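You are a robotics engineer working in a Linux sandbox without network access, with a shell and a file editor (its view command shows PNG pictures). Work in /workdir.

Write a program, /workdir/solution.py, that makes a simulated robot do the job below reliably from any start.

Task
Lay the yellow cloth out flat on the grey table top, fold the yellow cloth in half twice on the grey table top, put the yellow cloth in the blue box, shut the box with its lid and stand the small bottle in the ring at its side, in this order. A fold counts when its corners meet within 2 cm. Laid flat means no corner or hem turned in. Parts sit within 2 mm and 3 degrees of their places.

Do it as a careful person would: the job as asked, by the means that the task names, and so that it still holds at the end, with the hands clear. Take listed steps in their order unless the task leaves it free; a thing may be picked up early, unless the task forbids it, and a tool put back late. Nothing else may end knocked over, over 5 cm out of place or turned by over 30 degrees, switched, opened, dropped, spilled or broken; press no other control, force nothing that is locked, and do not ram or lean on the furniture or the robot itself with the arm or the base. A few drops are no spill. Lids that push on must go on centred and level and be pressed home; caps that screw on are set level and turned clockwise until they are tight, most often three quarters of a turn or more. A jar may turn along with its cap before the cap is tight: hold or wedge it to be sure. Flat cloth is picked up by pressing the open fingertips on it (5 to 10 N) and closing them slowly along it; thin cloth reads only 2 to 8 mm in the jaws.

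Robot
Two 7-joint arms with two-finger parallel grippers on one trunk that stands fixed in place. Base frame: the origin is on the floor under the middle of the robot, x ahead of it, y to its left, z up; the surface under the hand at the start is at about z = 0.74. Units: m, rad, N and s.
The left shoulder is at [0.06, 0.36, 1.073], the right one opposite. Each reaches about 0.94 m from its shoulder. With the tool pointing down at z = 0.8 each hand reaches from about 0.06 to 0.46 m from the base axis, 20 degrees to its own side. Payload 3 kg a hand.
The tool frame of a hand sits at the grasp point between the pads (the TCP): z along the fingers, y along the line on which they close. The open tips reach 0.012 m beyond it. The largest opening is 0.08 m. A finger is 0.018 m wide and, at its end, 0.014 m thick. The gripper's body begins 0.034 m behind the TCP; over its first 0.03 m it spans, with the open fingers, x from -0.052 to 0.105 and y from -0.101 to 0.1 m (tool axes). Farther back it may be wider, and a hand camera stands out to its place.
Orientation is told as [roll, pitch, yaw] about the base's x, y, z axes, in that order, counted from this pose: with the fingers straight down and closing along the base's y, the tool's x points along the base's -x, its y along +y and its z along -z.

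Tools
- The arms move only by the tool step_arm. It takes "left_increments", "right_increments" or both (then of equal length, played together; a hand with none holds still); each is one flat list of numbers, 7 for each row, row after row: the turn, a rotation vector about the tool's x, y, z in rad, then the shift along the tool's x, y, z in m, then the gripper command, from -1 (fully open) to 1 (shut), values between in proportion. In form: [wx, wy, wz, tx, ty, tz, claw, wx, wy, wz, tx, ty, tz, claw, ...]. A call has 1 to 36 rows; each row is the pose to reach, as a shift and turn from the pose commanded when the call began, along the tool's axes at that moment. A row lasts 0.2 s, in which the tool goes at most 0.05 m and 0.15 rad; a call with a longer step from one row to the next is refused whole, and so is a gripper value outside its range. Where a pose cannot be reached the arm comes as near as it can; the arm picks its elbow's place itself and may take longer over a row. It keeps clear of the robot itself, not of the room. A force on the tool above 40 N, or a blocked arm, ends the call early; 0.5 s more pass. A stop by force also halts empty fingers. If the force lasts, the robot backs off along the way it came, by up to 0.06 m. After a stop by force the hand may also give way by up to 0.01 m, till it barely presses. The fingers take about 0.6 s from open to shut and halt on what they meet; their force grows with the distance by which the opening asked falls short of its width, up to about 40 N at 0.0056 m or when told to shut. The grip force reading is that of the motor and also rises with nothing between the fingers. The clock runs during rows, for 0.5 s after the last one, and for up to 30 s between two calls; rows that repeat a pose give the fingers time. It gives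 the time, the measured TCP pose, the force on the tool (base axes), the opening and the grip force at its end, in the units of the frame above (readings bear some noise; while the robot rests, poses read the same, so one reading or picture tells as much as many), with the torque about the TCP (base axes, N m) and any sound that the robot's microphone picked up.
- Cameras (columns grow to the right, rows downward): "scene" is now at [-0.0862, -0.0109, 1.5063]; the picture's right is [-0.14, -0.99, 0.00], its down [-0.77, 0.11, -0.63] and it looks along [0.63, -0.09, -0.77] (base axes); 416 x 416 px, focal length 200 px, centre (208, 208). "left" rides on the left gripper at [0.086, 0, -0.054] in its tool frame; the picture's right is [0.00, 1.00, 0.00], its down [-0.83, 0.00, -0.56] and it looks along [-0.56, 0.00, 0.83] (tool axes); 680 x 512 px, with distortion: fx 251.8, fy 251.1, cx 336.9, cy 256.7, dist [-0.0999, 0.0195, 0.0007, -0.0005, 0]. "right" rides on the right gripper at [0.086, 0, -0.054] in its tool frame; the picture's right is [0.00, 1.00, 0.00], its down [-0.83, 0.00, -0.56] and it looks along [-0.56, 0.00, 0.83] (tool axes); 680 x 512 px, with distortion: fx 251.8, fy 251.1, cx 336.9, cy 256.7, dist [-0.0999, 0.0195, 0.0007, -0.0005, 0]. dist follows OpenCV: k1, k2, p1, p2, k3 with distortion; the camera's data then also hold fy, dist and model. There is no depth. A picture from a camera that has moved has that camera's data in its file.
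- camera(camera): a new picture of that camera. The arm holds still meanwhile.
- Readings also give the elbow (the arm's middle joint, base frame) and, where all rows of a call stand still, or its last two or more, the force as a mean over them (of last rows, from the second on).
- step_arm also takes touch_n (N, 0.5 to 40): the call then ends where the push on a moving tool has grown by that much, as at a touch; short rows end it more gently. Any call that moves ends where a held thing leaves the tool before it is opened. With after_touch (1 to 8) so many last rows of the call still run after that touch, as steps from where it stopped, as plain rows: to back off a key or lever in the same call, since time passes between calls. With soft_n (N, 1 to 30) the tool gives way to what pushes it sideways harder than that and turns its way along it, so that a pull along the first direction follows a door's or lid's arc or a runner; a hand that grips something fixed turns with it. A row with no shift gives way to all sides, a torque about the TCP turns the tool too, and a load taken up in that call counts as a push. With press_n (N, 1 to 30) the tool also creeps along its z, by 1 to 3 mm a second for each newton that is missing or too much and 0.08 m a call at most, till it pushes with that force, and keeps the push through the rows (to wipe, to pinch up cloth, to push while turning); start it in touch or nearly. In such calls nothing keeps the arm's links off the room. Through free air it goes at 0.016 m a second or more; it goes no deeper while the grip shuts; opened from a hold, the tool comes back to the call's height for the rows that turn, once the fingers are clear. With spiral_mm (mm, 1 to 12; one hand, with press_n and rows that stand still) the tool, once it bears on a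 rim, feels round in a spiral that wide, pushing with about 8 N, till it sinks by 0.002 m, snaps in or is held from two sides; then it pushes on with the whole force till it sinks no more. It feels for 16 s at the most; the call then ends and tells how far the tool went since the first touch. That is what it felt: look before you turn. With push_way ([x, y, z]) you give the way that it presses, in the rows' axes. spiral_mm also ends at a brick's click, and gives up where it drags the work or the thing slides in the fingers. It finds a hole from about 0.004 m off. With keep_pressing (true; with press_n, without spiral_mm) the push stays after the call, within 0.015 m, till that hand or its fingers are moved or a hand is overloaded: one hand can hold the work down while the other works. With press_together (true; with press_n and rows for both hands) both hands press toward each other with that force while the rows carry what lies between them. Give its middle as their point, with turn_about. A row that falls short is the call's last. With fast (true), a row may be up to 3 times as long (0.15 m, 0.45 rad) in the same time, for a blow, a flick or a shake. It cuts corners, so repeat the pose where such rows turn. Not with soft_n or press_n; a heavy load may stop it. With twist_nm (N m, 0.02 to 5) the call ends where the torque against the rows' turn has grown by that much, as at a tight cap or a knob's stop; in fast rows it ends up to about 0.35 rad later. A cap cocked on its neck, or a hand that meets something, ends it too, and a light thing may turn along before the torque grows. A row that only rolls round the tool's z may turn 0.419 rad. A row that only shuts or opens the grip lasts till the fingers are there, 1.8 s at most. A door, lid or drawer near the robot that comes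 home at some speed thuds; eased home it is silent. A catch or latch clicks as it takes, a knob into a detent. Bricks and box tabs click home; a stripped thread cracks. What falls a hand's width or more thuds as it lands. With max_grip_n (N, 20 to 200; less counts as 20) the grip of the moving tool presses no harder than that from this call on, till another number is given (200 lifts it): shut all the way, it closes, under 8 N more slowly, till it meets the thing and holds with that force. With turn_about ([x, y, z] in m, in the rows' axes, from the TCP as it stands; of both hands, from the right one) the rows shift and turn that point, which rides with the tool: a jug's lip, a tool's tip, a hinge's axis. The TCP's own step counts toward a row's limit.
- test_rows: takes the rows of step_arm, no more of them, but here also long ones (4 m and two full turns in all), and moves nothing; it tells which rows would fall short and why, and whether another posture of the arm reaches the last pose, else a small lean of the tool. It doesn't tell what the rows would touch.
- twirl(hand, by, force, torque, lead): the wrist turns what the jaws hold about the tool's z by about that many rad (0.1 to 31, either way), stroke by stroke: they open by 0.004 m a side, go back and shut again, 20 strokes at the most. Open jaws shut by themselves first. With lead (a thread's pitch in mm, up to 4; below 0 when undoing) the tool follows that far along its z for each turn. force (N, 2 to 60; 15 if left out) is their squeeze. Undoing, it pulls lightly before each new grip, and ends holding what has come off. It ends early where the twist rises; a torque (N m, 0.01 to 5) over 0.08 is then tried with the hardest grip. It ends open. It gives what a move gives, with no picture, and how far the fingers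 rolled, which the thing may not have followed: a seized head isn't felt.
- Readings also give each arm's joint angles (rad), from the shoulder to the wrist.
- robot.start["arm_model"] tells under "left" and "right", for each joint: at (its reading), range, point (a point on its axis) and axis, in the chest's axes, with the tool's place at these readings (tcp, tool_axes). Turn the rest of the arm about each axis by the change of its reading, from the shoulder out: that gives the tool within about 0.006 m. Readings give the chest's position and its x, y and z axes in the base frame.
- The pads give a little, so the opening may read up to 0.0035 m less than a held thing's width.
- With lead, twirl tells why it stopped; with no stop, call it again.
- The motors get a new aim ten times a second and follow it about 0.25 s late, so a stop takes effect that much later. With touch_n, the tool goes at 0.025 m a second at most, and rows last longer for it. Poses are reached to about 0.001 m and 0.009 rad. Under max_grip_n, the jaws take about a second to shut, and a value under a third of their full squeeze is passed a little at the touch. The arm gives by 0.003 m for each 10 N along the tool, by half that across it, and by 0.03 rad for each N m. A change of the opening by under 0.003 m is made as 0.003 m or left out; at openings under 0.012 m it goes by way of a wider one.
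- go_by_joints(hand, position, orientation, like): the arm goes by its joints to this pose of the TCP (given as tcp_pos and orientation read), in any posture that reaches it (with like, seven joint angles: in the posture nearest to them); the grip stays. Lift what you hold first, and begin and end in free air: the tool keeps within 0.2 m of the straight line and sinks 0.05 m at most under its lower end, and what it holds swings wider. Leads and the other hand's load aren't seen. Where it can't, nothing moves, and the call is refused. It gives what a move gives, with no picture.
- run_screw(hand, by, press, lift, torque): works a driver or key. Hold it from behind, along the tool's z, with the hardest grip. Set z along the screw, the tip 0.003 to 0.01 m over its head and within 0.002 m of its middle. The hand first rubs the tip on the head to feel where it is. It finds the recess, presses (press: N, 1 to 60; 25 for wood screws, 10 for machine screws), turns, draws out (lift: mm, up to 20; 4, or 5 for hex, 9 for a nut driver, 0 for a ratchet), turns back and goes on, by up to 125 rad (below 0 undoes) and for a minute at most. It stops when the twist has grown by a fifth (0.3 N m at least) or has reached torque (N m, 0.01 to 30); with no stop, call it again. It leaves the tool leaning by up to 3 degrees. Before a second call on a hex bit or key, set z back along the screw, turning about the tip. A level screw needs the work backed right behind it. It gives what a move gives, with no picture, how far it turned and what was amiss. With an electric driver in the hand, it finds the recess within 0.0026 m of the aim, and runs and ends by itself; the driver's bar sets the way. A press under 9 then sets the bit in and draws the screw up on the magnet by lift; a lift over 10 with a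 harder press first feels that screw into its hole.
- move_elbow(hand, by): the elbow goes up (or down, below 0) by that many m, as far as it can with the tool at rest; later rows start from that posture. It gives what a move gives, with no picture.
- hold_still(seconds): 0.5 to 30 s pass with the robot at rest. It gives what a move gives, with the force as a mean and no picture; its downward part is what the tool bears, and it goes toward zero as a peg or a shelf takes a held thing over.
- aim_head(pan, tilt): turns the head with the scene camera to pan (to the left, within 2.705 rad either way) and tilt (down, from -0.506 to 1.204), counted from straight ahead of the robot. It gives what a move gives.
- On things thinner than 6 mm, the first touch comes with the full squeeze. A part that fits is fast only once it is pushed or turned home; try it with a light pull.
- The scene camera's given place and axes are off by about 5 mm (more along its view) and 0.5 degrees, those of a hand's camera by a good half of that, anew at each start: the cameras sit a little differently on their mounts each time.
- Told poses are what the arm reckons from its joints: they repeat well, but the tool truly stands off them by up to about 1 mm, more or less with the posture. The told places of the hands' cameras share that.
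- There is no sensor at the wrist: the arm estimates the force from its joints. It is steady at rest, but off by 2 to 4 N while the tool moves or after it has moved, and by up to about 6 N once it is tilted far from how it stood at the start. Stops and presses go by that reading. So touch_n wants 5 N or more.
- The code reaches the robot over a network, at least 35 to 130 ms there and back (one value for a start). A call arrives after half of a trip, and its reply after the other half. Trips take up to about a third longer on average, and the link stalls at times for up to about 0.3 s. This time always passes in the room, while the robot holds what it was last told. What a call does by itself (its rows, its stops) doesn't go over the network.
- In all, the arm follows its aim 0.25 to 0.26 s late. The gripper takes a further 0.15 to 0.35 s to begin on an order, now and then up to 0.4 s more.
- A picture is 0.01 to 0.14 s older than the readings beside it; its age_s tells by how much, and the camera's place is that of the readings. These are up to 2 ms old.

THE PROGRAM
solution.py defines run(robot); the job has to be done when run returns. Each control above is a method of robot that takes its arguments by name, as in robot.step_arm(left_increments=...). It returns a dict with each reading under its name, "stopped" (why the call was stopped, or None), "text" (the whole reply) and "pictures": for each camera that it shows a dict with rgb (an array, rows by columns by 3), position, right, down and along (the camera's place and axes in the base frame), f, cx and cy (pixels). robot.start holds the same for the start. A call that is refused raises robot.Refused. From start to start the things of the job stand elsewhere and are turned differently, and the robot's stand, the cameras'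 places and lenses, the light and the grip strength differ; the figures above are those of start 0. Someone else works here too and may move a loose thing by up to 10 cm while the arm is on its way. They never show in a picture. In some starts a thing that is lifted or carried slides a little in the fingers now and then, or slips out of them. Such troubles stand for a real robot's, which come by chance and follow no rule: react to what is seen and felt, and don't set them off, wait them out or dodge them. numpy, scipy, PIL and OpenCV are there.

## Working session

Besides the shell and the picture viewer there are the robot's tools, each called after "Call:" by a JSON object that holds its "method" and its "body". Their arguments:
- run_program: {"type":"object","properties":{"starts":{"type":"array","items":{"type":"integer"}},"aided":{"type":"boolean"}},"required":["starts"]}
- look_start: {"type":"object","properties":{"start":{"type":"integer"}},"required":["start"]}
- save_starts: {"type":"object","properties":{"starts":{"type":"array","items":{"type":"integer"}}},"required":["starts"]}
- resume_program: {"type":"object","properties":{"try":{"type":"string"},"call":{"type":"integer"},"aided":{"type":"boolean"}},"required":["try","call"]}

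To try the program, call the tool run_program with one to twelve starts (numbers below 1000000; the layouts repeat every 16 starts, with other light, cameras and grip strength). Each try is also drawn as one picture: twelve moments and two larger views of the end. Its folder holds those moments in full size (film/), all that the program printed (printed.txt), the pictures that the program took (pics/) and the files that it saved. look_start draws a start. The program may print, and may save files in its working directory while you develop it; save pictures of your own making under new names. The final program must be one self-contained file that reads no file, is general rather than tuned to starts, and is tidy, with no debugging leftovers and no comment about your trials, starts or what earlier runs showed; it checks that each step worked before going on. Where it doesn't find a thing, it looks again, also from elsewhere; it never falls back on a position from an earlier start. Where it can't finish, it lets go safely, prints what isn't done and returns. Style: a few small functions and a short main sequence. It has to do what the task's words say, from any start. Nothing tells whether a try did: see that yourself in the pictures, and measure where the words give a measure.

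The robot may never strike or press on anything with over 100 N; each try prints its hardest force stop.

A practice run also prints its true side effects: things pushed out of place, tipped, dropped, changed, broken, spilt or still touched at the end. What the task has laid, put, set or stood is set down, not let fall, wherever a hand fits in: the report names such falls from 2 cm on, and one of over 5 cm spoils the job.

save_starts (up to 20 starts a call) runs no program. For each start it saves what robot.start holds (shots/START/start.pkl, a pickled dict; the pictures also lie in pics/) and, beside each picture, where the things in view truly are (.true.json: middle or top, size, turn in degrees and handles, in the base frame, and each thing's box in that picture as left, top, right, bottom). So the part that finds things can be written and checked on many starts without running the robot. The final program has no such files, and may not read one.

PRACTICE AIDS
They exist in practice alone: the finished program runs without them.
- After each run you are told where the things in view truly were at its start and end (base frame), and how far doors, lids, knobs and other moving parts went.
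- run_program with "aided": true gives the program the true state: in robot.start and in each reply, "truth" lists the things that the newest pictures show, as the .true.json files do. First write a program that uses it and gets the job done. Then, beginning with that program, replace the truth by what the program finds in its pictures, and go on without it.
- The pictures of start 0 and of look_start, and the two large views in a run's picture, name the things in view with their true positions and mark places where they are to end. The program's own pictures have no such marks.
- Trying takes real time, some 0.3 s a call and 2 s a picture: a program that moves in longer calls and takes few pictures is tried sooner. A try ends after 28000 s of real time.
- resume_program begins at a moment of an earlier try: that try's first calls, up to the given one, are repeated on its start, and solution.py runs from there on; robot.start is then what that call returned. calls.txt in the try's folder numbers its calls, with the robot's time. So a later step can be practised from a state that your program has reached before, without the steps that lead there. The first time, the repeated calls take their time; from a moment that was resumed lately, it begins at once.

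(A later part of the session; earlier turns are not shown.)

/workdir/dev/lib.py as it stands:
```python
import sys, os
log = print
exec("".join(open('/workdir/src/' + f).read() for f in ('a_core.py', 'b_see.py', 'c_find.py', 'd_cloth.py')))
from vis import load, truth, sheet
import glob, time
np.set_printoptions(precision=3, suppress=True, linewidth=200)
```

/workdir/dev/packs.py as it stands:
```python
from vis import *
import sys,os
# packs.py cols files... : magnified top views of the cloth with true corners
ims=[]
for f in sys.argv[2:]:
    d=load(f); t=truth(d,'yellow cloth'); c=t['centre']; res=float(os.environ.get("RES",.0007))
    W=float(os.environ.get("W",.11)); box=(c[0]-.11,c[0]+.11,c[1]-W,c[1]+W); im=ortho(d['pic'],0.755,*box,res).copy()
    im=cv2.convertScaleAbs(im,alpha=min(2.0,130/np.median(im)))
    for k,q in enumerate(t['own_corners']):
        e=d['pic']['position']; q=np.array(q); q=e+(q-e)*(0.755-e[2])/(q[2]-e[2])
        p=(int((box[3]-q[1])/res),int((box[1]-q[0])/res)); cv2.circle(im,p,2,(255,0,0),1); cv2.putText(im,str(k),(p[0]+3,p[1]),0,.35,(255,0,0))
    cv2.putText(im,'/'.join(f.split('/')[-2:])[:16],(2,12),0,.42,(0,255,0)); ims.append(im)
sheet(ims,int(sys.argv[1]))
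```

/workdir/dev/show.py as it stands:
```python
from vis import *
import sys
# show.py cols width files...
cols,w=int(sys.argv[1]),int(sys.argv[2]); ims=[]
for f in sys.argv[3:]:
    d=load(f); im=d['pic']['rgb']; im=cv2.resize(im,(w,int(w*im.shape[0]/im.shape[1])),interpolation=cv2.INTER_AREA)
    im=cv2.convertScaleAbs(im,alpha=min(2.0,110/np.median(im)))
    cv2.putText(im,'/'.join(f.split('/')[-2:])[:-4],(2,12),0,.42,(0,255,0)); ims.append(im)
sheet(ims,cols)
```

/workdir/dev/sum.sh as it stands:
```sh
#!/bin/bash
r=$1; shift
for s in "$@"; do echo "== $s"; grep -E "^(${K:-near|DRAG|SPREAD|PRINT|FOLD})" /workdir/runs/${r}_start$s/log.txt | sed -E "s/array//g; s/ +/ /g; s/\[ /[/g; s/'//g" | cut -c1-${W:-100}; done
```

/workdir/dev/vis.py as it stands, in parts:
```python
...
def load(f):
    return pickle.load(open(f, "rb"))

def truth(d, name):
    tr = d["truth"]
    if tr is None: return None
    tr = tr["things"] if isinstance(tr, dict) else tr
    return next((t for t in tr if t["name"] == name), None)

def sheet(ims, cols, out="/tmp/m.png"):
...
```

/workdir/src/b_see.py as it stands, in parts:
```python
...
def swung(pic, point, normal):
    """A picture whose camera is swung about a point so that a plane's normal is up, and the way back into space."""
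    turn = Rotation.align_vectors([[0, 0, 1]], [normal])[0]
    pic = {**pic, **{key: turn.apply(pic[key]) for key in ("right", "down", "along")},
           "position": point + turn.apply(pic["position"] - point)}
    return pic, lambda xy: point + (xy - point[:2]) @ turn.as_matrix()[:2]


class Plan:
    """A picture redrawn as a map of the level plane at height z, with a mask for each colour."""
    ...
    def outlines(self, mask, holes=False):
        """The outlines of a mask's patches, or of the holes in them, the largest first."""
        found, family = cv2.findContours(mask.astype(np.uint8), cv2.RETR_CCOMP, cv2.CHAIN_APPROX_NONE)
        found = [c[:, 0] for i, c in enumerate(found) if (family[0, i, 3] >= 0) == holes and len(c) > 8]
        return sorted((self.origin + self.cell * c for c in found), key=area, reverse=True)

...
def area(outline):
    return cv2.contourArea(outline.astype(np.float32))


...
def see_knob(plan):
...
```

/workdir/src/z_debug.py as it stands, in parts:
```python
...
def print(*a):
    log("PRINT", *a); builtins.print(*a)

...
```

Call:
{"method": "run_program", "body": {"starts": [4,6,9,10,11,12], "aided": true}}

```text
start 4: the program ran to its end; ended at 844 s after 366 calls; force stops 0; side effects: none; picture: runs/104_start4/film.png
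truly, at the start (base frame, m): yellow cloth middle [0.488, -0.363, 0.758], its own corners [[0.465, -0.372, 0.743], [0.411, -0.449, 0.762], [0.557, -0.471, 0.744], [0.579, -0.287, 0.743]], 39% lying open; grey table top top [0.597, -0.153, 0.74], turned 90.0 degrees; cloth box top [0.375, -0.588, 0.744], turned -82.0 degrees; blue box middle [0.377, -0.606, 0.762], turned -82.0 degrees; blue lid middle [0.612, -0.602, 0.757], turned 88.0 degrees; small bottle middle [0.464, -0.783, 0.787], turned -41.0 degrees; folded orange t-shirt middle [0.449, -0.115, 0.771], turned -89.0 degrees; folded orange t-shirt middle [0.452, -0.11, 0.75], turned -91.0 degrees; orange t-shirt middle [0.474, 0.284, 0.766], its own corners (two of the hem, then the upper outer ends) [[0.492, 0.277, 0.741], [0.458, 0.335, 0.741], [0.436, 0.371, 0.745], [0.54, 0.211, 0.741]], the middle of its top edge [0.474, 0.399, 0.741], 24% lying open
truly, at the end (base frame, m): yellow cloth middle [0.771, 0.001, 0.747], its own corners [[0.681, 0.074, 0.746], [0.766, -0.185, 0.746], [0.636, -0.03, 0.745], [0.795, 0.183, 0.743]], 57% lying open; grey table top top [0.597, -0.153, 0.74], turned 90.0 degrees; cloth box top [0.374, -0.587, 0.744], turned -82.0 degrees; blue box middle [0.377, -0.606, 0.762], turned -82.0 degrees; blue lid middle [0.612, -0.602, 0.757], turned 88.0 degrees; small bottle middle [0.464, -0.783, 0.787], turned -41.0 degrees; orange t-shirt middle [0.474, 0.284, 0.766], its own corners (two of the hem, then the upper outer ends) [[0.492, 0.277, 0.741], [0.458, 0.335, 0.741], [0.436, 0.371, 0.745], [0.54, 0.211, 0.741]], the middle of its top edge [0.474, 0.399, 0.741], 24% lying open; folded orange t-shirt middle [0.449, -0.115, 0.771], turned -89.0 degrees; folded orange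 t-shirt middle [0.452, -0.11, 0.75], turned -91.0 degrees
box_cloth: the pinch caught no cloth
box_cloth: what was held left the fingers
box_cloth: what was held left the fingers
Not done: lay the cloth flat, fold it twice and put it in the box; shut the box; stand the bottle in the ring

start 6: the program ran to its end; ended at 484 s after 261 calls; force stops 0; side effects: none; picture: runs/104_start6/film.png
truly, at the start (base frame, m): yellow cloth middle [0.561, -0.359, 0.755], its own corners [[0.536, -0.366, 0.742], [0.566, -0.482, 0.744], [0.647, -0.455, 0.743], [0.639, -0.285, 0.743]], 43% lying open; grey table top top [0.647, -0.153, 0.74], turned 90.0 degrees; cloth box top [0.421, -0.675, 0.744], turned -91.0 degrees; blue box middle [0.42, -0.693, 0.762], turned -91.0 degrees; blue lid middle [0.723, -0.606, 0.757], turned 79.0 degrees; small bottle middle [0.581, -0.799, 0.787], turned -104.0 degrees; folded orange t-shirt middle [0.499, -0.115, 0.771], turned -89.0 degrees; folded orange t-shirt middle [0.502, -0.11, 0.75], turned -91.0 degrees; filament spool middle [-0.17, -0.723, 0.881], turned -112.0 degrees; orange t-shirt middle [0.524, 0.284, 0.766], its own corners (two of the hem, then the upper outer ends) [[0.542, 0.277, 0.741], [0.508, 0.335, 0.741], [0.486, 0.371, 0.745], [0.59, 0.211, 0.741]], the middle of its top edge [0.524, 0.399, 0.741], 24% lying open
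truly, at the end (base frame, m): yellow cloth middle [0.42, -0.676, 0.756], its own corners [[0.484, -0.605, 0.755], [0.486, -0.615, 0.763], [0.488, -0.61, 0.748], [0.473, -0.604, 0.753]], 27% lying open; grey table top top [0.647, -0.153, 0.74], turned 90.0 degrees; cloth box top [0.421, -0.675, 0.744], turned -91.0 degrees; blue box middle [0.42, -0.693, 0.762], turned -91.0 degrees; blue lid middle [0.42, -0.675, 0.796], turned 89.0 degrees; small bottle middle [0.364, -0.785, 0.791], turned -104.0 degrees; orange t-shirt middle [0.524, 0.284, 0.766], its own corners (two of the hem, then the upper outer ends) [[0.542, 0.277, 0.741], [0.508, 0.335, 0.741], [0.486, 0.371, 0.745], [0.59, 0.211, 0.741]], the middle of its top edge [0.524, 0.399, 0.741], 24% lying open; folded orange t-shirt middle [0.499, -0.115, 0.771], turned -89.0 degrees; folded orange t-shirt middle [0.502, -0.11, 0.75], turned -91.0 degrees
box_cloth: what was held left the fingers
box_cloth: the pinch caught no cloth
shut_box: the thing is no longer where it was seen
All done.

start 9: the program ran to its end; ended at 545 s after 264 calls; force stops 0; side effects: none; picture: runs/104_start9/film.png
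truly, at the start (base frame, m): yellow cloth middle [0.488, -0.363, 0.758], its own corners [[0.465, -0.372, 0.743], [0.411, -0.449, 0.762], [0.557, -0.471, 0.744], [0.579, -0.287, 0.743]], 39% lying open; grey table top top [0.597, -0.153, 0.74], turned 90.0 degrees; cloth box top [0.392, -0.692, 0.744], turned -88.0 degrees; blue box middle [0.392, -0.71, 0.762], turned -88.0 degrees; blue lid middle [0.755, -0.495, 0.757], turned -115.0 degrees; small bottle middle [0.655, -0.713, 0.787], turned -141.0 degrees; folded orange t-shirt middle [0.449, -0.115, 0.771], turned -89.0 degrees; folded orange t-shirt middle [0.452, -0.11, 0.75], turned -91.0 degrees
truly, at the end (base frame, m): yellow cloth middle [0.393, -0.693, 0.756], its own corners [[0.451, -0.617, 0.758], [0.45, -0.628, 0.767], [0.459, -0.625, 0.747], [0.445, -0.617, 0.753]], 26% lying open; grey table top top [0.597, -0.153, 0.74], turned 90.0 degrees; cloth box top [0.392, -0.692, 0.744], turned -88.0 degrees; blue box middle [0.392, -0.71, 0.762], turned -88.0 degrees; blue lid middle [0.392, -0.692, 0.796], turned -178.0 degrees; small bottle middle [0.34, -0.804, 0.791], turned -141.0 degrees; orange t-shirt middle [0.474, 0.284, 0.766], its own corners (two of the hem, then the upper outer ends) [[0.492, 0.277, 0.741], [0.458, 0.335, 0.741], [0.436, 0.371, 0.745], [0.54, 0.211, 0.741]], the middle of its top edge [0.474, 0.399, 0.741], 24% lying open; folded orange t-shirt middle [0.449, -0.115, 0.771], turned -89.0 degrees; folded orange t-shirt middle [0.452, -0.11, 0.75], turned -91.0 degrees
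All done.

start 10: the program ran to its end; ended at 730 s after 412 calls; force stops 0; side effects: none; picture: runs/104_start10/film.png
truly, at the start (base frame, m): yellow cloth middle [0.596, -0.358, 0.758], its own corners [[0.572, -0.369, 0.742], [0.519, -0.45, 0.768], [0.665, -0.46, 0.743], [0.684, -0.279, 0.743]], 39% lying open; grey table top top [0.647, -0.153, 0.74], turned 90.0 degrees; cloth box top [0.41, -0.735, 0.744], turned -97.0 degrees; blue box middle [0.408, -0.753, 0.762], turned -97.0 degrees; blue lid middle [0.773, -0.619, 0.757], turned 19.0 degrees; small bottle middle [0.559, -0.732, 0.787], turned 6.0 degrees; folded orange t-shirt middle [0.499, -0.115, 0.771], turned -89.0 degrees; folded orange t-shirt middle [0.502, -0.11, 0.75], turned -91.0 degrees; orange t-shirt middle [0.524, 0.284, 0.766], its own corners (two of the hem, then the upper outer ends) [[0.542, 0.277, 0.741], [0.508, 0.335, 0.741], [0.486, 0.371, 0.745], [0.59, 0.211, 0.741]], the middle of its top edge [0.524, 0.399, 0.741], 24% lying open
truly, at the end (base frame, m): yellow cloth middle [0.412, -0.731, 0.757], its own corners [[0.484, -0.673, 0.756], [0.482, -0.698, 0.747], [0.48, -0.683, 0.774], [0.48, -0.668, 0.763]], 26% lying open; grey table top top [0.647, -0.153, 0.74], turned 90.0 degrees; cloth box top [0.41, -0.735, 0.744], turned -97.0 degrees; blue box middle [0.408, -0.753, 0.762], turned -97.0 degrees; blue lid middle [0.773, -0.619, 0.757], turned 19.0 degrees; small bottle middle [0.559, -0.732, 0.787], turned 6.0 degrees; orange t-shirt middle [0.524, 0.284, 0.766], its own corners (two of the hem, then the upper outer ends) [[0.542, 0.277, 0.741], [0.508, 0.335, 0.741], [0.486, 0.371, 0.745], [0.59, 0.211, 0.741]], the middle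 of its top edge [0.524, 0.399, 0.741], 24% lying open; folded orange t-shirt middle [0.499, -0.115, 0.771], turned -89.0 degrees; folded orange t-shirt middle [0.502, -0.11, 0.75], turned -91.0 degrees
box_cloth: what was held left the fingers
shut_box: the thing is no longer where it was seen
shut_box: the thing is no longer where it was seen
shut_box: the thing is no longer where it was seen
shut_box: the thing is no longer where it was seen
shut_box: the thing is no longer where it was seen
shut_box: the thing is no longer where it was seen
shut_box: the thing is no longer where it was seen
shut_box: the thing is no longer where it was seen
Not done: shut the box; stand the bottle in the ring

start 11: the program ran to its end; ended at 368 s after 200 calls; force stops 0; side effects: none; picture: runs/104_start11/film.png
truly, at the start (base frame, m): yellow cloth middle [0.515, -0.414, 0.756], its own corners [[0.49, -0.421, 0.742], [0.518, -0.537, 0.744], [0.591, -0.512, 0.743], [0.595, -0.34, 0.743]], 42% lying open; grey table top top [0.597, -0.153, 0.74], turned 90.0 degrees; cloth box top [0.373, -0.67, 0.744], turned -90.0 degrees; blue box middle [0.373, -0.689, 0.762], turned -90.0 degrees; blue lid middle [0.637, -0.72, 0.757], turned -139.0 degrees; small bottle middle [0.359, -0.841, 0.787], turned -95.0 degrees; folded orange t-shirt middle [0.449, -0.115, 0.771], turned -89.0 degrees; folded orange t-shirt middle [0.452, -0.11, 0.75], turned -91.0 degrees; orange t-shirt middle [0.474, 0.284, 0.766], its own corners (two of the hem, then the upper outer ends) [[0.492, 0.277, 0.741], [0.458, 0.335, 0.741], [0.436, 0.371, 0.745], [0.54, 0.211, 0.741]], the middle of its top edge [0.474, 0.399, 0.741], 24% lying open
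truly, at the end (base frame, m): yellow cloth middle [0.372, -0.666, 0.757], its own corners [[0.435, -0.595, 0.76], [0.427, -0.595, 0.752], [0.444, -0.601, 0.747], [0.432, -0.606, 0.768]], 26% lying open; grey table top top [0.597, -0.153, 0.74], turned 90.0 degrees; cloth box top [0.373, -0.671, 0.744], turned -90.0 degrees; blue box middle [0.373, -0.689, 0.762], turned -90.0 degrees; blue lid middle [0.374, -0.671, 0.796], turned 179.0 degrees; small bottle middle [0.317, -0.781, 0.791], turned -95.0 degrees; orange t-shirt middle [0.474, 0.284, 0.766], its own corners (two of the hem, then the upper outer ends) [[0.492, 0.277, 0.741], [0.458, 0.335, 0.741], [0.436, 0.371, 0.745], [0.54, 0.211, 0.741]], the middle of its top edge [0.474, 0.399, 0.741], 24% lying open; folded orange t-shirt middle [0.449, -0.115, 0.771], turned -89.0 degrees; folded orange t-shirt middle [0.452, -0.11, 0.75], turned -91.0 degrees
All done.

start 12: the program ran to its end; ended at 393 s after 212 calls; force stops 0; side effects: none; picture: runs/104_start12/film.png
truly, at the start (base frame, m): yellow cloth middle [0.563, -0.373, 0.756], its own corners [[0.538, -0.378, 0.742], [0.55, -0.5, 0.745], [0.629, -0.478, 0.743], [0.65, -0.287, 0.743]], 41% lying open; grey table top top [0.647, -0.153, 0.74], turned 90.0 degrees; cloth box top [0.484, -0.71, 0.744], turned -89.0 degrees; blue box middle [0.484, -0.728, 0.762], turned -89.0 degrees; blue lid middle [0.754, -0.56, 0.757], turned -27.0 degrees; small bottle middle [0.685, -0.728, 0.787], turned -130.0 degrees; folded orange t-shirt middle [0.499, -0.115, 0.771], turned -89.0 degrees; folded orange t-shirt middle [0.502, -0.11, 0.75], turned -91.0 degrees; orange t-shirt middle [0.524, 0.284, 0.766], its own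 corners (two of the hem, then the upper outer ends) [[0.542, 0.277, 0.741], [0.508, 0.335, 0.741], [0.486, 0.371, 0.745], [0.59, 0.211, 0.741]], the middle of its top edge [0.524, 0.399, 0.741], 24% lying open
truly, at the end (base frame, m): yellow cloth middle [0.488, -0.707, 0.758], its own corners [[0.552, -0.655, 0.767], [0.551, -0.64, 0.751], [0.548, -0.644, 0.747], [0.542, -0.692, 0.747]], 25% lying open; grey table top top [0.647, -0.153, 0.74], turned 90.0 degrees; cloth box top [0.484, -0.71, 0.744], turned -89.0 degrees; blue box middle [0.484, -0.728, 0.762], turned -89.0 degrees; blue lid middle [0.484, -0.709, 0.796], turned -89.0 degrees; small bottle middle [0.431, -0.821, 0.791], turned -130.0 degrees; orange t-shirt middle [0.524, 0.284, 0.766], its own corners (two of the hem, then the upper outer ends) [[0.542, 0.277, 0.741], [0.508, 0.335, 0.741], [0.486, 0.371, 0.745], [0.59, 0.211, 0.741]], the middle of its top edge [0.524, 0.399, 0.741], 24% lying open; folded orange t-shirt middle [0.499, -0.115, 0.771], turned -89.0 degrees; folded orange t-shirt middle [0.502, -0.11, 0.75], turned -91.0 degrees
All done.
```

```bash
cd /workdir; K="ROUND|PRINT|FOLD 2" W=230 dev/sum.sh 104 4 6 9 10 11 12 | sed -E 's/^FOLD 2 .*\] /FOLD2 /' | cut -c1-110
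```

```text
== 4
ROUND 0 22 open 0.39 sides [94 135 142 148]
ROUND 0 63 open 0.55 sides [20 144 164 214]
ROUND 0 101 open 0.55 sides [159 215 236 242]
ROUND 0 152 open 0.41 sides [27 102 108 183]
ROUND 0 185 open 0.52 sides [73 175 215 271]
ROUND 0 228 open 0.47 sides [122 167 176 188]
ROUND 0 266 open 0.58 sides [83 194 266 266]
PRINT box_cloth: the pinch caught no cloth
ROUND 0 295 open 0.59 sides [85 189 265 268]
ROUND 0 330 open 0.58 sides [13 154 158 225]
PRINT box_cloth: what was held left the fingers
ROUND 0 361 open 0.58 sides [15 159 162 228]
ROUND 0 400 open 0.69 sides [133 161 260 272]
ROUND 0 445 open 1.0 sides [276 276 276 277]
ROUND 1 474 STRIP 13 13
FOLD2 -0.015 0.1241 0.06
ROUND 2 499 PACK 13 [3 -6 20] [1 7 14] [-5 4 9] [5 -4 3]
ROUND 2 546 PACK 13 [6 -4 23] [-2 6 18] [-4 2 12] [4 -2 7]
ROUND 0 576 PACK 9 [0 -6 20] [-1 4 14] [-3 0 9] [3 0 3]
ROUND 0 611 open 0.5 sides [26 53 206 222]
ROUND 0 648 open 0.5 sides [27 57 215 226]
ROUND 0 698 open 0.39 sides [72 79 157 223]
ROUND 0 735 open 0.38 sides [94 95 193 269]
PRINT box_cloth: what was held left the fingers
ROUND 0 769 open 0.55 sides [97 97 198 273]
ROUND 0 807 open 0.39 sides [34 69 102 215]
PRINT Not done: lay the cloth flat, fold it twice and put it in the box; shut the box; stand the bottle in the
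== 6
ROUND 0 26 open 0.43 sides [85 120 131 142]
PRINT box_cloth: what was held left the fingers
ROUND 0 64 open 0.26 sides [36 54 72 164]
ROUND 0 98 open 0.36 sides [68 88 105 112]
PRINT box_cloth: the pinch caught no cloth
ROUND 0 122 open 0.38 sides [68 91 108 110]
ROUND 0 164 open 0.43 sides [55 75 191 217]
ROUND 0 200 open 0.74 sides [119 138 271 275]
ROUND 0 245 open 1.0 sides [277 277 277 277]
ROUND 1 275 STRIP 12 17
FOLD2 -0.037 0.1234 0.06
ROUND 2 301 PACK 17 [6 -8 19] [3 3 12] [-7 3 10] [7 -3 5]
ROUND 2 348 PACK 17 [6 -8 23] [4 2 15] [-8 3 13] [8 -3 8]
PRINT shut_box: the thing is no longer where it was seen
PRINT All done.
== 9
ROUND 0 29 open 0.39 sides [94 135 142 148]
ROUND 0 74 open 0.45 sides [118 136 158 184]
ROUND 0 113 open 0.51 sides [104 146 221 250]
ROUND 0 160 open 0.46 sides [115 121 137 255]
ROUND 0 198 open 0.51 sides [124 141 197 257]
ROUND 0 248 open 0.64 sides [97 156 190 205]
ROUND 0 288 open 0.68 sides [115 202 212 248]
ROUND 0 330 open 1.0 sides [276 277 278 278]
ROUND 1 360 STRIP 12 14
FOLD2 -0.038 0.1259 0.06
ROUND 2 385 PACK 12 [-1 -6 24] [1 4 15] [-6 2 10] [6 -2 4]
ROUND 2 433 PACK 16 [-2 -7 27] [-1 4 18] [-7 4 13] [7 -4 7]
PRINT All done.
== 10
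ROUND 0 24 open 0.39 sides [97 130 144 146]
ROUND 0 73 open 0.43 sides [84 128 165 247]
ROUND 0 112 open 0.59 sides [119 159 241 243]
PRINT box_cloth: what was held left the fingers
ROUND 0 145 open 0.61 sides [120 156 244 252]
ROUND 0 186 open 1.0 sides [275 277 278 278]
ROUND 1 221 STRIP 13 24
FOLD2 -0.065 0.1103 0.09
ROUND 2 247 STRIP 13 22
ROUND 0 280 open 0.52 sides [72 106 159 231]
ROUND 0 313 open 0.66 sides [70 158 225 272]
ROUND 0 353 open 1.0 sides [275 276 277 278]
ROUND 1 383 STRIP 9 13
FOLD2 -0.041 0.1269 0.06
ROUND 2 410 PACK 18 [-4 -2 21] [-3 13 14] [-3 4 9] [3 -4 5]
ROUND 2 459 PACK 30 [-3 2 34] [-3 18 23] [1 12 16] [-1 -12 7]
PRINT shut_box: the thing is no longer where it was seen
PRINT shut_box: the thing is no longer where it was seen
PRINT shut_box: the thing is no longer where it was seen
PRINT shut_box: the thing is no longer where it was seen
PRINT shut_box: the thing is no longer where it was seen
PRINT shut_box: the thing is no longer where it was seen
PRINT shut_box: the thing is no longer where it was seen
PRINT shut_box: the thing is no longer where it was seen
PRINT Not done: shut the box; stand the bottle in the ring
== 11
ROUND 0 28 open 0.42 sides [77 119 133 136]
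ROUND 0 69 open 0.44 sides [61 124 173 202]
ROUND 0 107 open 0.6 sides [80 196 250 264]
ROUND 0 149 open 1.0 sides [276 276 277 278]
ROUND 1 178 STRIP 13 16
FOLD2 -0.021 0.1261 0.06
ROUND 2 207 PACK 16 [0 -8 22] [-2 4 17] [-8 4 8] [8 -4 3]
ROUND 2 256 PACK 18 [-4 -8 28] [0 3 20] [-8 3 12] [8 -3 7]
PRINT All done.
== 12
ROUND 0 27 open 0.41 sides [82 123 135 144]
ROUND 0 65 open 0.46 sides [116 118 131 176]
ROUND 0 106 open 0.64 sides [121 140 243 244]
ROUND 0 145 open 0.76 sides [143 157 271 276]
ROUND 0 182 open 1.0 sides [275 276 277 278]
ROUND 1 216 STRIP 7 10
FOLD2 -0.066 0.1163 0.0684
ROUND 2 240 PACK 16 [4 -13 21] [4 3 13] [-2 1 8] [2 -1 3]
ROUND 2 285 PACK 52 [7 13 27] [6 28 11] [3 24 7] [-3 -24 7]
PRINT All done.
```

```bash
cd /workdir && grep -h -E "^(measures|ROUND 2)" runs/104_start{4,6,9,10,11,12}/log.txt | grep -E "ROUND|twice|boxed" | sed -E 's/ +/ /g' | cut -c1-110; grep -n -A14 "PACK 30" runs/104_start10/log.txt | cut -c1-130; ls runs/104_start10 | grep pkl | tail -24 | head -6
```

```text
ROUND 2 499 PACK 13 [ 3 -6 20] [ 1 7 14] [-5 4 9] [ 5 -4 3]
measures folded twice [0.1475 0.1449] [0.0069 0.0083 0.006 0.0096] 0.94
ROUND 2 546 PACK 13 [ 6 -4 23] [-2 6 18] [-4 2 12] [ 4 -2 7]
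measures boxed [0.1539 0.1168] [0.0069 0.008 0.0211 0.0225] 0.776
ROUND 2 301 PACK 17 [ 6 -8 19] [ 3 3 12] [-7 3 10] [ 7 -3 5]
measures folded twice [0.144 0.141] [0.0078 0.0058 0.0104 0.005 ] 0.956
ROUND 2 348 PACK 17 [ 6 -8 23] [ 4 2 15] [-8 3 13] [ 8 -3 8]
measures boxed [0.1423 0.1403] [0.0057 0.005 0.0088 0.0097] 0.947
ROUND 2 385 PACK 12 [-1 -6 24] [ 1 4 15] [-6 2 10] [ 6 -2 4]
measures folded twice [0.1441 0.1431] [0.0075 0.0072 0.0058 0.0085] 0.947
ROUND 2 433 PACK 16 [-2 -7 27] [-1 4 18] [-7 4 13] [ 7 -4 7]
measures boxed [0.1412 0.1444] [0.0074 0.0079 0.0075 0.0082] 0.925
ROUND 2 247 STRIP 13 22
measures folded twice [0.1632 0.1445] [0.0075 0.0089 0.0229 0.0282] 0.855
ROUND 2 410 PACK 18 [-4 -2 21] [-3 13 14] [-3 4 9] [ 3 -4 5]
measures folded twice [0.146 0.147] [0.0072 0.0042 0.0112 0.0114] 0.929
ROUND 2 459 PACK 30 [-3 2 34] [-3 18 23] [ 1 12 16] [ -1 -12 7]
measures boxed [0.1457 0.1434] [0.0075 0.0061 0.0111 0.0082] 0.932
ROUND 2 207 PACK 16 [ 0 -8 22] [-2 4 17] [-8 4 8] [ 8 -4 3]
measures folded twice [0.1439 0.1404] [0.0048 0.0072 0.0045 0.0107] 0.931
ROUND 2 256 PACK 18 [-4 -8 28] [ 0 3 20] [-8 3 12] [ 8 -3 7]
measures boxed [0.1401 0.1408] [0.0034 0.0074 0.0064 0.0077] 0.934
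ROUND 2 240 PACK 16 [ 4 -13 21] [ 4 3 13] [-2 1 8] [ 2 -1 3]
measures folded twice [0.1503 0.1431] [0.0097 0.005 0.0075 0.0047] 0.948
ROUND 2 285 PACK 52 [ 7 13 27] [ 6 28 11] [ 3 24 7] [ -3 -24 7]
measures boxed [0.1521 0.1387] [0.0059 0.0099 0.0178 0.0083] 0.919
260:ROUND 2 459 PACK 30 [-3  2 34] [-3 18 23] [ 1 12 16] [ -1 -12   7]
261-measures boxed [0.1457 0.1434] [0.0075 0.0061 0.0111 0.0082] 0.932
262-t=461.2 search R [ 0.571 -0.55   1.12   0.004  0.001  0.253] F=[-0.7, -0.8, 0.2] w=0.08 gf=0 E=[ 0.17 -0.41  1.38] q=[-0.6  0.
263-  shot 41 right find-search [[0.484, -0.673, 0.756], [0.482, -0.698, 0.747], [0.48, -0.683, 0.774], [0.48, -0.668, 0.763]] 0.2
264-t=463.8 locate R [ 0.781 -0.668  0.889  0.148 -0.003 -0.003] F=[-1.0, -0.1, 2.0] w=0.06 gf=0 E=[ 0.34 -0.5   1.17] q=[-0.6  1.
265-  shot 42 right locate-look_closely [[0.484, -0.673, 0.756], [0.482, -0.698, 0.747], [0.48, -0.683, 0.774], [0.48, -0.668, 0.7
266-t=464.7 locate R [ 0.78  -0.668  0.899  0.147 -0.003 -0.003] F=[-0.3, -1.2, 0.3] w=0.06 gf=0 E=[ 0.33 -0.5   1.18] q=[-0.6  1.
267-t=466.3 locate R [ 0.766 -0.571  0.888  0.152  0.002  0.002] F=[0.2, -1.9, 2.1] w=0.06 gf=0 E=[ 0.32 -0.48  1.23] q=[-0.5  0.8
268-  shot 43 right locate-look_closely [[0.484, -0.673, 0.756], [0.482, -0.698, 0.747], [0.48, -0.683, 0.774], [0.48, -0.668, 0.7
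269-knob [ 0.7739 -0.6202  0.7667]
270-t=467.3 search R [ 0.766 -0.571  0.901  0.152  0.002  0.   ] F=[-0.4, -1.3, 0.3] w=0.06 gf=0 E=[ 0.32 -0.48  1.24] q=[-0.5  0.
271-t=469.3 search R [ 0.57  -0.551  1.119  0.004 -0.001  0.244] F=[-0.1, -2.3, -0.1] w=0.08 gf=0 E=[ 0.17 -0.4   1.38] q=[-0.6  0
272-  shot 44 right find_box-search [[0.484, -0.673, 0.756], [0.482, -0.698, 0.747], [0.48, -0.683, 0.774], [0.48, -0.668, 0.763]]
273-t=472.5 measure_box R [ 0.413 -0.735  0.977  1.388  0.003  0.003] F=[0.0, -0.4, 2.6] w=0.08 gf=0 E=[ 0.12 -0.43  1.39] q=[-0.9
274-  shot 45 right find_box-measure_box [[0.484, -0.673, 0.756], [0.482, -0.698, 0.747], [0.48, -0.683, 0.774], [0.48, -0.668, 0.
s089_right_find_box-search.pkl
s090_right_find_box-measure_box.pkl
s091_right_find_box-measure_box.pkl
s092_right_find_box-measure_box.pkl
s093_right_pick_up-look_closely.pkl
s094_right_pick_up-look_closely.pkl
```

```bash
cd /workdir && sed -n 278,290p runs/104_start10/log.txt | cut -c1-150; cd dev; python show.py 4 380 ../runs/104_start10/s04[89]* ../runs/104_start10/s09[34]* ../runs/104_start4/s035* $(ls ../runs/104_start10/s*view_cloth* | tail -1) $(ls ../runs/104_start12/s*view_cloth* | tail -1)  $(ls ../runs/104_start4/s*view_cloth* | sed -n 15p)
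```

```text
  shot 47 right find_box-measure_box [[0.484, -0.673, 0.756], [0.482, -0.698, 0.747], [0.48, -0.683, 0.774], [0.48, -0.668, 0.763]] 0.26
box [ 0.4112 -0.7374  0.785  -0.1124  0.      0.    ] [-0.0005 -0.0006 -0.0001 -0.0025  0.0011 -0.0002] 0.8943548387096774
t=482.7 pick_up R [ 0.774 -0.62   0.819  0.155 -0.003  0.002] F=[-0.1, -1.2, 2.5] w=0.06 gf=0 E=[ 0.34 -0.49  1.17] q=[-0.5  1.   0.3  1.2 -0.3  1.  -
  shot 48 right pick_up-look_closely [[0.484, -0.673, 0.756], [0.482, -0.698, 0.747], [0.48, -0.683, 0.774], [0.48, -0.668, 0.763]] 0.26
t=485.7 pick_up R [ 0.773 -0.62   0.766  0.145 -0.002  0.003] F=[1.1, -0.1, 1.7] w=0.06 gf=0 E=[ 0.35 -0.5   1.14] q=[-0.5  1.1  0.2  1.1 -0.3  0.9 -0
  shot 49 right pick_up-look_closely [[0.484, -0.673, 0.756], [0.482, -0.698, 0.747], [0.48, -0.683, 0.774], [0.48, -0.668, 0.763]] 0.26
PRINT shut_box: the thing is no longer where it was seen
t=487.2 park L [ 0.55   0.42   1.051  0.002 -0.     0.003] F=[-1.8, 0.5, -1.1] w=0.08 gf=0 E=[0.1  0.36 1.4 ] q=[-0.2 -0.1  0.   2.3  0.   1.  -0.1] R
t=489.4 park L [ 0.55   0.42   1.05   0.002 -0.     0.003] F=[-1.7, 2.2, -2.3] w=0.08 gf=0 E=[0.1  0.36 1.4 ] q=[-0.2 -0.1  0.   2.3  0.   1.  -0.1] R
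t=492.5 search R [ 0.57  -0.55   1.12   0.    -0.002  0.25 ] F=[-0.9, -1.0, 0.4] w=0.08 gf=0 E=[ 0.17 -0.4   1.38] q=[-0.2  0.1 -0.1  1.8 -0.1  1.5 -0
  shot 50 right find-search [[0.484, -0.673, 0.756], [0.482, -0.698, 0.747], [0.48, -0.683, 0.774], [0.48, -0.668, 0.763]] 0.26
t=495.0 locate R [ 0.782 -0.667  0.888  0.15  -0.002  0.002] F=[1.1, -1.9, 2.2] w=0.06 gf=0 E=[ 0.35 -0.48  1.17] q=[-0.4  1.  -0.1  1.   0.   1.2 -0.
  shot 51 right locate-look_closely [[0.484, -0.673, 0.756], [0.482, -0.698, 0.747], [0.48, -0.683, 0.774], [0.48, -0.668, 0.763]] 0.26
```

View /tmp/m.png

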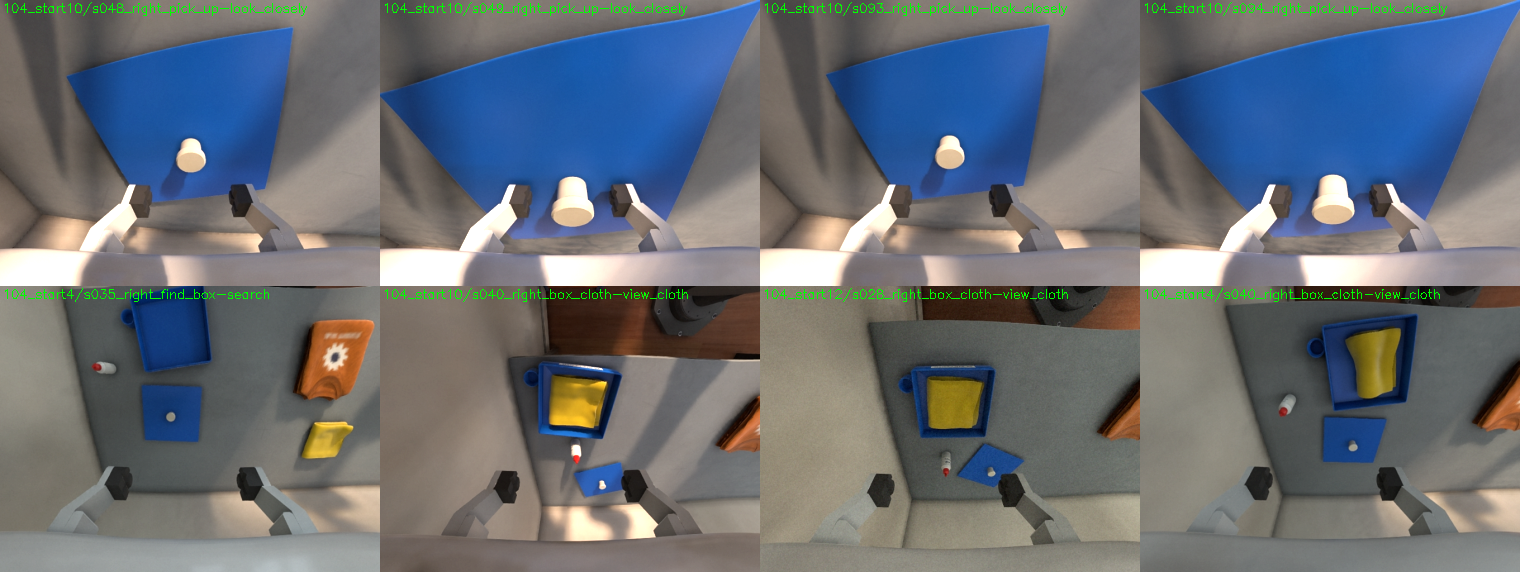

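```bash
cd /workdir/dev && cat > t7.py <<'E'
from lib import *
ims=[]
for f in sys.argv[1:]:
    d=load(f); pic=d['pic']; t=truth(d,'blue lid'); 
    point=np.r_[t['centre'][:2] if 'centre' in t else t['top'][:2],0.7667]
    facing,_=swung(pic,point,pic['position']-point)
    p=Plan(facing,point[2],point,0.06,0.0006)
    print(f[-45:],[(np.round(cv2.minAreaRect(h.astype(np.float32))[1],3),round(area(h),5)) for h in p.outlines(p.blue,holes=True)],see_knob(p))
    ims+=[p.rgb,p.blue.astype(np.uint8)*255]
sheet(ims,6)
E
python t7.py ../runs/104_start10/s049* $(ls ../runs/104_start{6,9,11,12}/s*pick_up* | awk -F/ '{c[$3]++; if(c[$3]<=2) print}' | awk 'NR%2==0') $(ls ../runs/104_start6/s*pick_up* | head -1); grep -B4 "no longer" ../runs/104_start6/log.txt | cut -c1-120
```

```text
4_start10/s049_right_pick_up-look_closely.pkl [] None
4_start11/s035_right_pick_up-look_closely.pkl [(array([0.035, 0.031]), 0.0008)] [ 0.634 -0.722]
4_start12/s037_right_pick_up-look_closely.pkl [(array([0.035, 0.031]), 0.00081)] [ 0.752 -0.563]
04_start6/s048_right_pick_up-look_closely.pkl [(array([0.03 , 0.034]), 0.00079)] [ 0.653 -0.583]
04_start9/s043_right_pick_up-look_closely.pkl [(array([0.035, 0.031]), 0.00081)] [ 0.753 -0.497]
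04_start6/s040_right_pick_up-look_closely.pkl [(array([0.03 , 0.031]), 0.00073)] [ 0.654 -0.582]
  shot 39 right find_box-measure_box [[0.484, -0.605, 0.755], [0.486, -0.615, 0.763], [0.488, -0.61, 0.748], [0.473, -0.
box [ 0.4189 -0.6739  0.785  -0.0171  0.      0.    ] [-0.0002 -0.0002 -0.0001 -0.0009  0.0007  0.0003] 0.92903225806451
t=370.6 pick_up R [ 0.722 -0.605  0.817  0.15   0.001 -0.006] F=[-1.7, 1.3, -0.8] w=0.059 gf=0 E=[ 0.31 -0.5   1.23] q=[
  shot 40 right pick_up-look_closely [[0.484, -0.605, 0.755], [0.486, -0.615, 0.763], [0.488, -0.61, 0.748], [0.473, -0.
PRINT shut_box: the thing is no longer where it was seen
```

View /tmp/m.png

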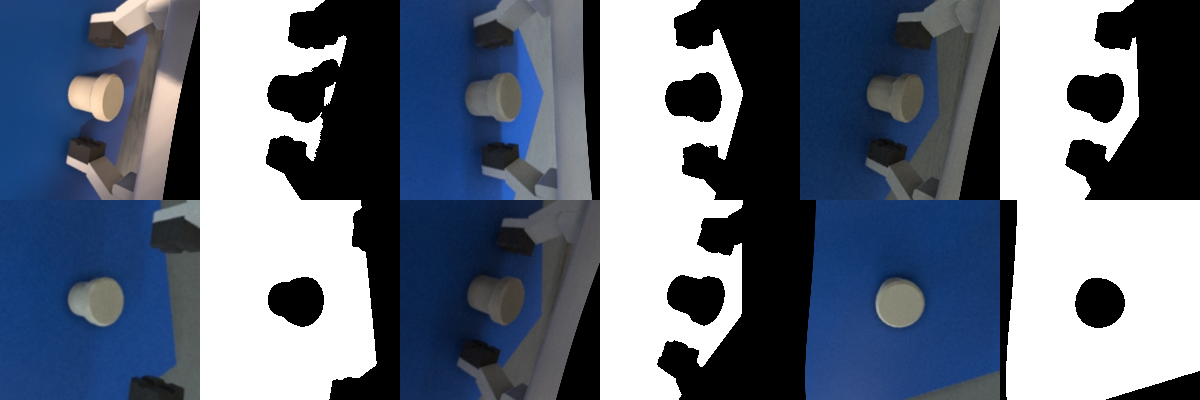

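```bash
cd /workdir/dev && cat > t8.py <<'E'
from lib import *
d=load(glob.glob('../runs/104_start10/s049*')[0]); pic=d['pic']; t=truth(d,'blue lid'); point=np.r_[t['centre'][:2],0.7667]
facing,_=swung(pic,point,pic['position']-point); p=Plan(facing,point[2],point,0.06,0.0006)
h=cv2.cvtColor(p.rgb.astype(np.float32),cv2.COLOR_RGB2HSV)
for r,c in ((70,125),(75,132),(85,130),(115,125),(120,122),(130,120),(100,75),(100,110)): print(p.rgb[r,c],h[r,c].round(2))
# share of the table that a laxer blue would take
import random
for r in sorted(glob.glob('../runs/104_start*')+glob.glob('../runs/091_start*')+glob.glob('../runs/080_start*')):
    out=[]
    for f in sorted(glob.glob(r+'/s*view_cloth*'))[:6]:
        d=load(f); p=Plan(d['pic'],0.74,(0.78,0),(0.14,0.3),0.003); h=cv2.cvtColor(p.rgb.astype(np.float32),cv2.COLOR_RGB2HSV)
        m=p.above_fingers&(h[...,0]>195)&(h[...,0]<290)&(h[...,2]>18)
        out.append(round(float(np.percentile(np.where(m,h[...,1],0)[p.above_fingers],99.5)),2))
    print(r[-11:],out)
E
python t8.py; for s in 4 10 12 6; do echo == $s; awk '/ROUND 2/{n++} n==1' ../runs/104_start$s/log.txt | grep -E "^t=.*(pinch|carry|set_f|smooth)|hover" | tail -12 | sed -E 's/ +/ /g; s/ gf=.*//' | cut -c1-110; done
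```

```text
[59 62 90] [234.19   0.34  90.  ]
[ 68  71 104] [235.     0.35 104.  ]
[ 68  76 116] [230.     0.41 116.  ]
[ 70  75 114] [233.18   0.39 114.  ]
[ 66  74 115] [230.2    0.43 115.  ]
[ 67  75 117] [230.4    0.43 117.  ]
[252 220 185] [ 31.34   0.27 252.  ]
[170 144 114] [ 32.14   0.33 170.  ]
/080_start0 [0.08, 0.08, 0.09, 0.09, 0.09, 0.09]
/080_start1 [0.16, 0.16, 0.16, 0.16, 0.16, 0.16]
/080_start3 [0.07, 0.06, 0.06, 0.06, 0.06, 0.06]
/080_start7 [0.0, 0.0, 0.0, 0.0, 0.0, 0.0]
/091_start2 [0.0, 0.0, 0.0, 0.0, 0.0, 0.0]
/091_start4 [0.0, 0.0, 0.0, 0.0, 0.0, 0.0]
/091_start5 [0.0, 0.0, 0.0, 0.0, 0.0, 0.0]
/091_start8 [0.0, 0.0, 0.0, 0.0, 0.0, 0.0]
104_start10 [0.06, 0.07, 0.07, 0.07, 0.07, 0.07]
104_start11 [0.12, 0.12, 0.12, 0.12, 0.12, 0.12]
104_start12 [0.0, 0.0, 0.0, 0.0, 0.0, 0.0]
/104_start4 [0.0, 0.0, 0.0, 0.0, 0.0, 0.0]
/104_start6 [0.0, 0.0, 0.0, 0.0, 0.0, 0.0]
/104_start9 [0.02, 0.02, 0.01, 0.02, 0.02, 0.02]
== 4
t=517.6 pinch R [ 0.707 -0.044 0.818 0.041 -0.005 -0. ] F=[-1.0, -0.4, 1.8] w=0.0799
t=520.7 pinch R [ 0.708 -0.044 0.77 0.039 -0.005 -0. ] F=[-1.1, -0.5, 4.1] w=0.0799
t=522.7 pinch R [ 0.708 -0.044 0.764 0.035 0.007 -0.007] F=[-2.8, -3.0, 13.9] w=0.0796
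t=526.0 pinch R [ 0.709 -0.043 0.765 0.037 0.005 -0.007] F=[-0.9, -0.7, 14.4] w=0.0187
t=526.8 pinch R [ 0.706 -0.044 0.772 0.037 0.001 0. ] F=[0.3, -1.0, 2.3] w=0.018
t=532.2 carry_folded R [ 0.379 -0.536 0.899 0.158 0.14 0.262] F=[-0.3, -0.6, 1.1] w=0.0173
hover [0.0009 0.0012 0. 0.0025 0. 0. ] 0.592741935483871
t=533.6 set_folded R [ 0.379 -0.537 0.812 0.16 0.147 0.262] F=[-0.4, -0.4, 1.7] w=0.0173
t=537.5 set_folded R [ 0.377 -0.589 0.778 0.16 0.165 0.224] F=[-0.6, -1.9, 5.9] w=0.0173
t=539.3 smooth_out R [ 0.376 -0.588 0.777 0.159 0.165 0.222] F=[-0.5, -2.9, 8.5] w=0.0173
t=541.7 smooth_out R [ 0.376 -0.601 0.769 0.159 0.161 0.224] F=[-0.2, -1.8, 3.6] w=0.0796
t=542.6 smooth_out R [ 0.376 -0.602 0.827 0.158 0.165 0.226] F=[-0.8, -0.4, -0.4] w=0.0796
== 10
t=358.7 pinch R [ 0.811 -0.127 0.9 1.566 -0. 0. ] F=[-0.1, -0.5, 0.7] w=0.0336
t=360.5 pinch R [ 0.678 -0.127 0.82 1.566 -0. 0. ] F=[0.2, -0.9, 0.1] w=0.0336
t=364.1 pinch R [ 0.677 -0.127 0.76 1.566 -0. 0. ] F=[0.0, -0.9, 0.7] w=0.0336
t=366.1 pinch R [ 0.678 -0.127 0.756 1.566 -0. -0.007] F=[-3.8, -2.2, 8.8] w=0.0336
t=368.9 pinch R [ 0.679 -0.127 0.757 1.567 -0. -0.009] F=[1.0, -0.8, 9.1] w=0.0039
t=369.7 pinch R [ 0.678 -0.127 0.766 1.566 -0.002 0. ] F=[-0.7, -2.2, 0.9] w=0.0039
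t=386.6 pinch R [ 0.76 0.027 0.9 0.052 0.021 -0.039] F=[-1.0, -1.1, 1.4] w=0.0478
t=388.3 pinch R [ 0.766 -0.107 0.82 0.056 -0. 0.007] F=[1.1, -1.9, 1.1] w=0.0478
t=391.9 pinch R [ 0.767 -0.108 0.763 0.047 -0. 0. ] F=[-1.0, -1.1, 1.5] w=0.0481
t=393.9 pinch R [ 0.769 -0.108 0.758 0.051 0.007 -0.009] F=[-2.7, -2.8, 13.7] w=0.0478
t=397.0 pinch R [ 0.769 -0.108 0.758 0.052 0.007 -0.007] F=[-4.2, -2.4, 13.5] w=0.0083
t=397.8 pinch R [ 0.766 -0.108 0.765 0.051 0.002 0. ] F=[-1.8, -1.6, 2.0] w=0.0078
== 12
t=258.7 pinch R [ 0.776 -0.051 0.818 -0.024 0. 0.007] F=[-0.9, 0.6, -0.7] w=0.08
t=261.9 pinch R [ 0.776 -0.051 0.77 -0.024 0.002 -0.003] F=[-1.9, -0.3, 1.9] w=0.08
t=263.8 pinch R [ 0.777 -0.05 0.764 -0.021 0.005 -0.01 ] F=[-3.8, -1.6, 15.6] w=0.0793
t=266.2 pinch R [ 0.778 -0.048 0.763 -0.024 0.01 -0.01 ] F=[-3.9, -2.0, 15.1] w=0.0233
t=266.9 pinch R [ 0.776 -0.05 0.768 -0.026 0.003 -0.003] F=[0.4, -2.1, 1.5] w=0.0222
t=272.7 carry_folded R [ 0.492 -0.661 0.901 0.007 -0.002 -0. ] F=[-0.8, -1.0, -0.9] w=0.0217
hover [0. 0.0006 0. 0.0016 0. 0. ] 0.592741935483871
t=274.1 set_folded R [ 0.494 -0.661 0.812 0.012 -0.001 -0. ] F=[-1.1, -1.5, 0.6] w=0.0217
t=277.9 set_folded R [ 0.483 -0.712 0.775 0.015 0. -0.002] F=[-2.4, -1.0, 6.1] w=0.0218
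t=279.6 smooth_out R [ 0.483 -0.712 0.774 0.015 0. -0.003] F=[-0.3, -2.4, 7.2] w=0.0218
t=282.0 smooth_out R [ 0.484 -0.726 0.769 0.019 0.009 -0.003] F=[-0.7, 2.6, 7.8] w=0.08
t=282.9 smooth_out R [ 0.482 -0.726 0.825 0.016 0.004 -0.002] F=[-0.4, -1.8, -0.9] w=0.08
== 6
t=320.2 pinch R [ 0.752 -0.042 0.822 -0.002 -0. -0.004] F=[-1.1, -1.4, -0.5] w=0.08
t=324.3 pinch R [ 0.753 -0.043 0.769 0.007 0. -0.004] F=[-1.2, -0.4, -1.1] w=0.08
t=326.3 pinch R [ 0.754 -0.042 0.763 0.009 0.009 -0.003] F=[-4.8, 1.2, 14.4] w=0.0795
t=328.9 pinch R [ 0.756 -0.04 0.764 0.007 0.005 -0.013] F=[-1.8, 0.1, 15.5] w=0.0197
t=329.7 pinch R [ 0.754 -0.042 0.769 0.007 0.002 0. ] F=[-0.4, 1.1, 2.0] w=0.0182
t=335.4 carry_folded R [ 0.43 -0.624 0.899 -0.017 -0.005 0.005] F=[-1.1, 0.1, 0.2] w=0.0179
hover [0.0004 0.0005 0. 0.0014 0. 0. ] 0.6048387096774194
t=336.7 set_folded R [ 0.433 -0.622 0.812 -0.016 0.002 -0.003] F=[-1.1, 2.3, -0.8] w=0.0179
t=340.5 set_folded R [ 0.419 -0.675 0.774 -0.018 0.002 -0.005] F=[-1.3, -0.3, 2.1] w=0.0179
t=342.3 smooth_out R [ 0.42 -0.676 0.771 -0.016 0.002 -0.007] F=[-1.4, -1.1, 8.1] w=0.0179
t=344.7 smooth_out R [ 0.419 -0.69 0.768 -0.023 0.007 -0.007] F=[-2.1, 2.9, 8.5] w=0.0794
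t=345.6 smooth_out R [ 0.419 -0.69 0.823 -0.023 0.003 -0.003] F=[-1.3, -0.8, -1.6] w=0.0795
```

```bash
cd /workdir/dev && F=""; for s in 4 6 9 10 11 12; do h=$(ls ../runs/104_start$s/s*into_box*pkl | grep -v -E "search|measure" | head -1); n=$(basename $h | cut -c2-4); b=$(ls ../runs/104_start$s/s*view_cloth* | awk -v n=$n -F/ '{k=substr($4,2,3)+0; if(k<n+0) l=$0} END{print l}'); a=$(ls ../runs/104_start$s/s*view_cloth* | awk -v n=$n -F/ '{k=substr($4,2,3)+0; if(k>n+0){print; exit}}'); B="$B $b"; A="$A $a"; H="$H $h"; done; RES=0.001 python packs.py 6 $B $A; cp /tmp/m.png /tmp/m2.png; python show.py 6 220 $H; python -c "
import cv2,numpy as np
a=cv2.imread('/tmp/m2.png'); b=cv2.imread('/tmp/m.png'); w=min(a.shape[1],b.shape[1]); cv2.imwrite('/tmp/m.png',np.vstack([a[:,:w],b[:,:w]]))"; grep -h "shot.*into_box" ../runs/104_start{4,6,9,10,11,12}/log.txt | grep -v -E "search|measure" | cut -c1-150
```

```text
  shot 39 right box_cloth-into_box [[0.429, -0.487, 0.848], [0.422, -0.493, 0.826], [0.417, -0.5, 0.823], [0.425, -0.525, 0.816]] 0.14
  shot 31 right box_cloth-into_box [[0.494, -0.592, 0.841], [0.497, -0.586, 0.86], [0.496, -0.604, 0.829], [0.48, -0.594, 0.834]] 0.13
  shot 33 right box_cloth-into_box [[0.462, -0.602, 0.841], [0.458, -0.597, 0.86], [0.465, -0.618, 0.828], [0.452, -0.607, 0.834]] 0.13
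  shot 39 right box_cloth-into_box [[0.489, -0.672, 0.832], [0.49, -0.694, 0.823], [0.492, -0.661, 0.861], [0.49, -0.664, 0.835]] 0.13
  shot 25 right box_cloth-into_box [[0.442, -0.579, 0.843], [0.432, -0.59, 0.831], [0.447, -0.6, 0.826], [0.435, -0.567, 0.87]] 0.14
  shot 27 right box_cloth-into_box [[0.557, -0.615, 0.868], [0.561, -0.623, 0.843], [0.554, -0.631, 0.838], [0.555, -0.648, 0.822]] 0.14
```

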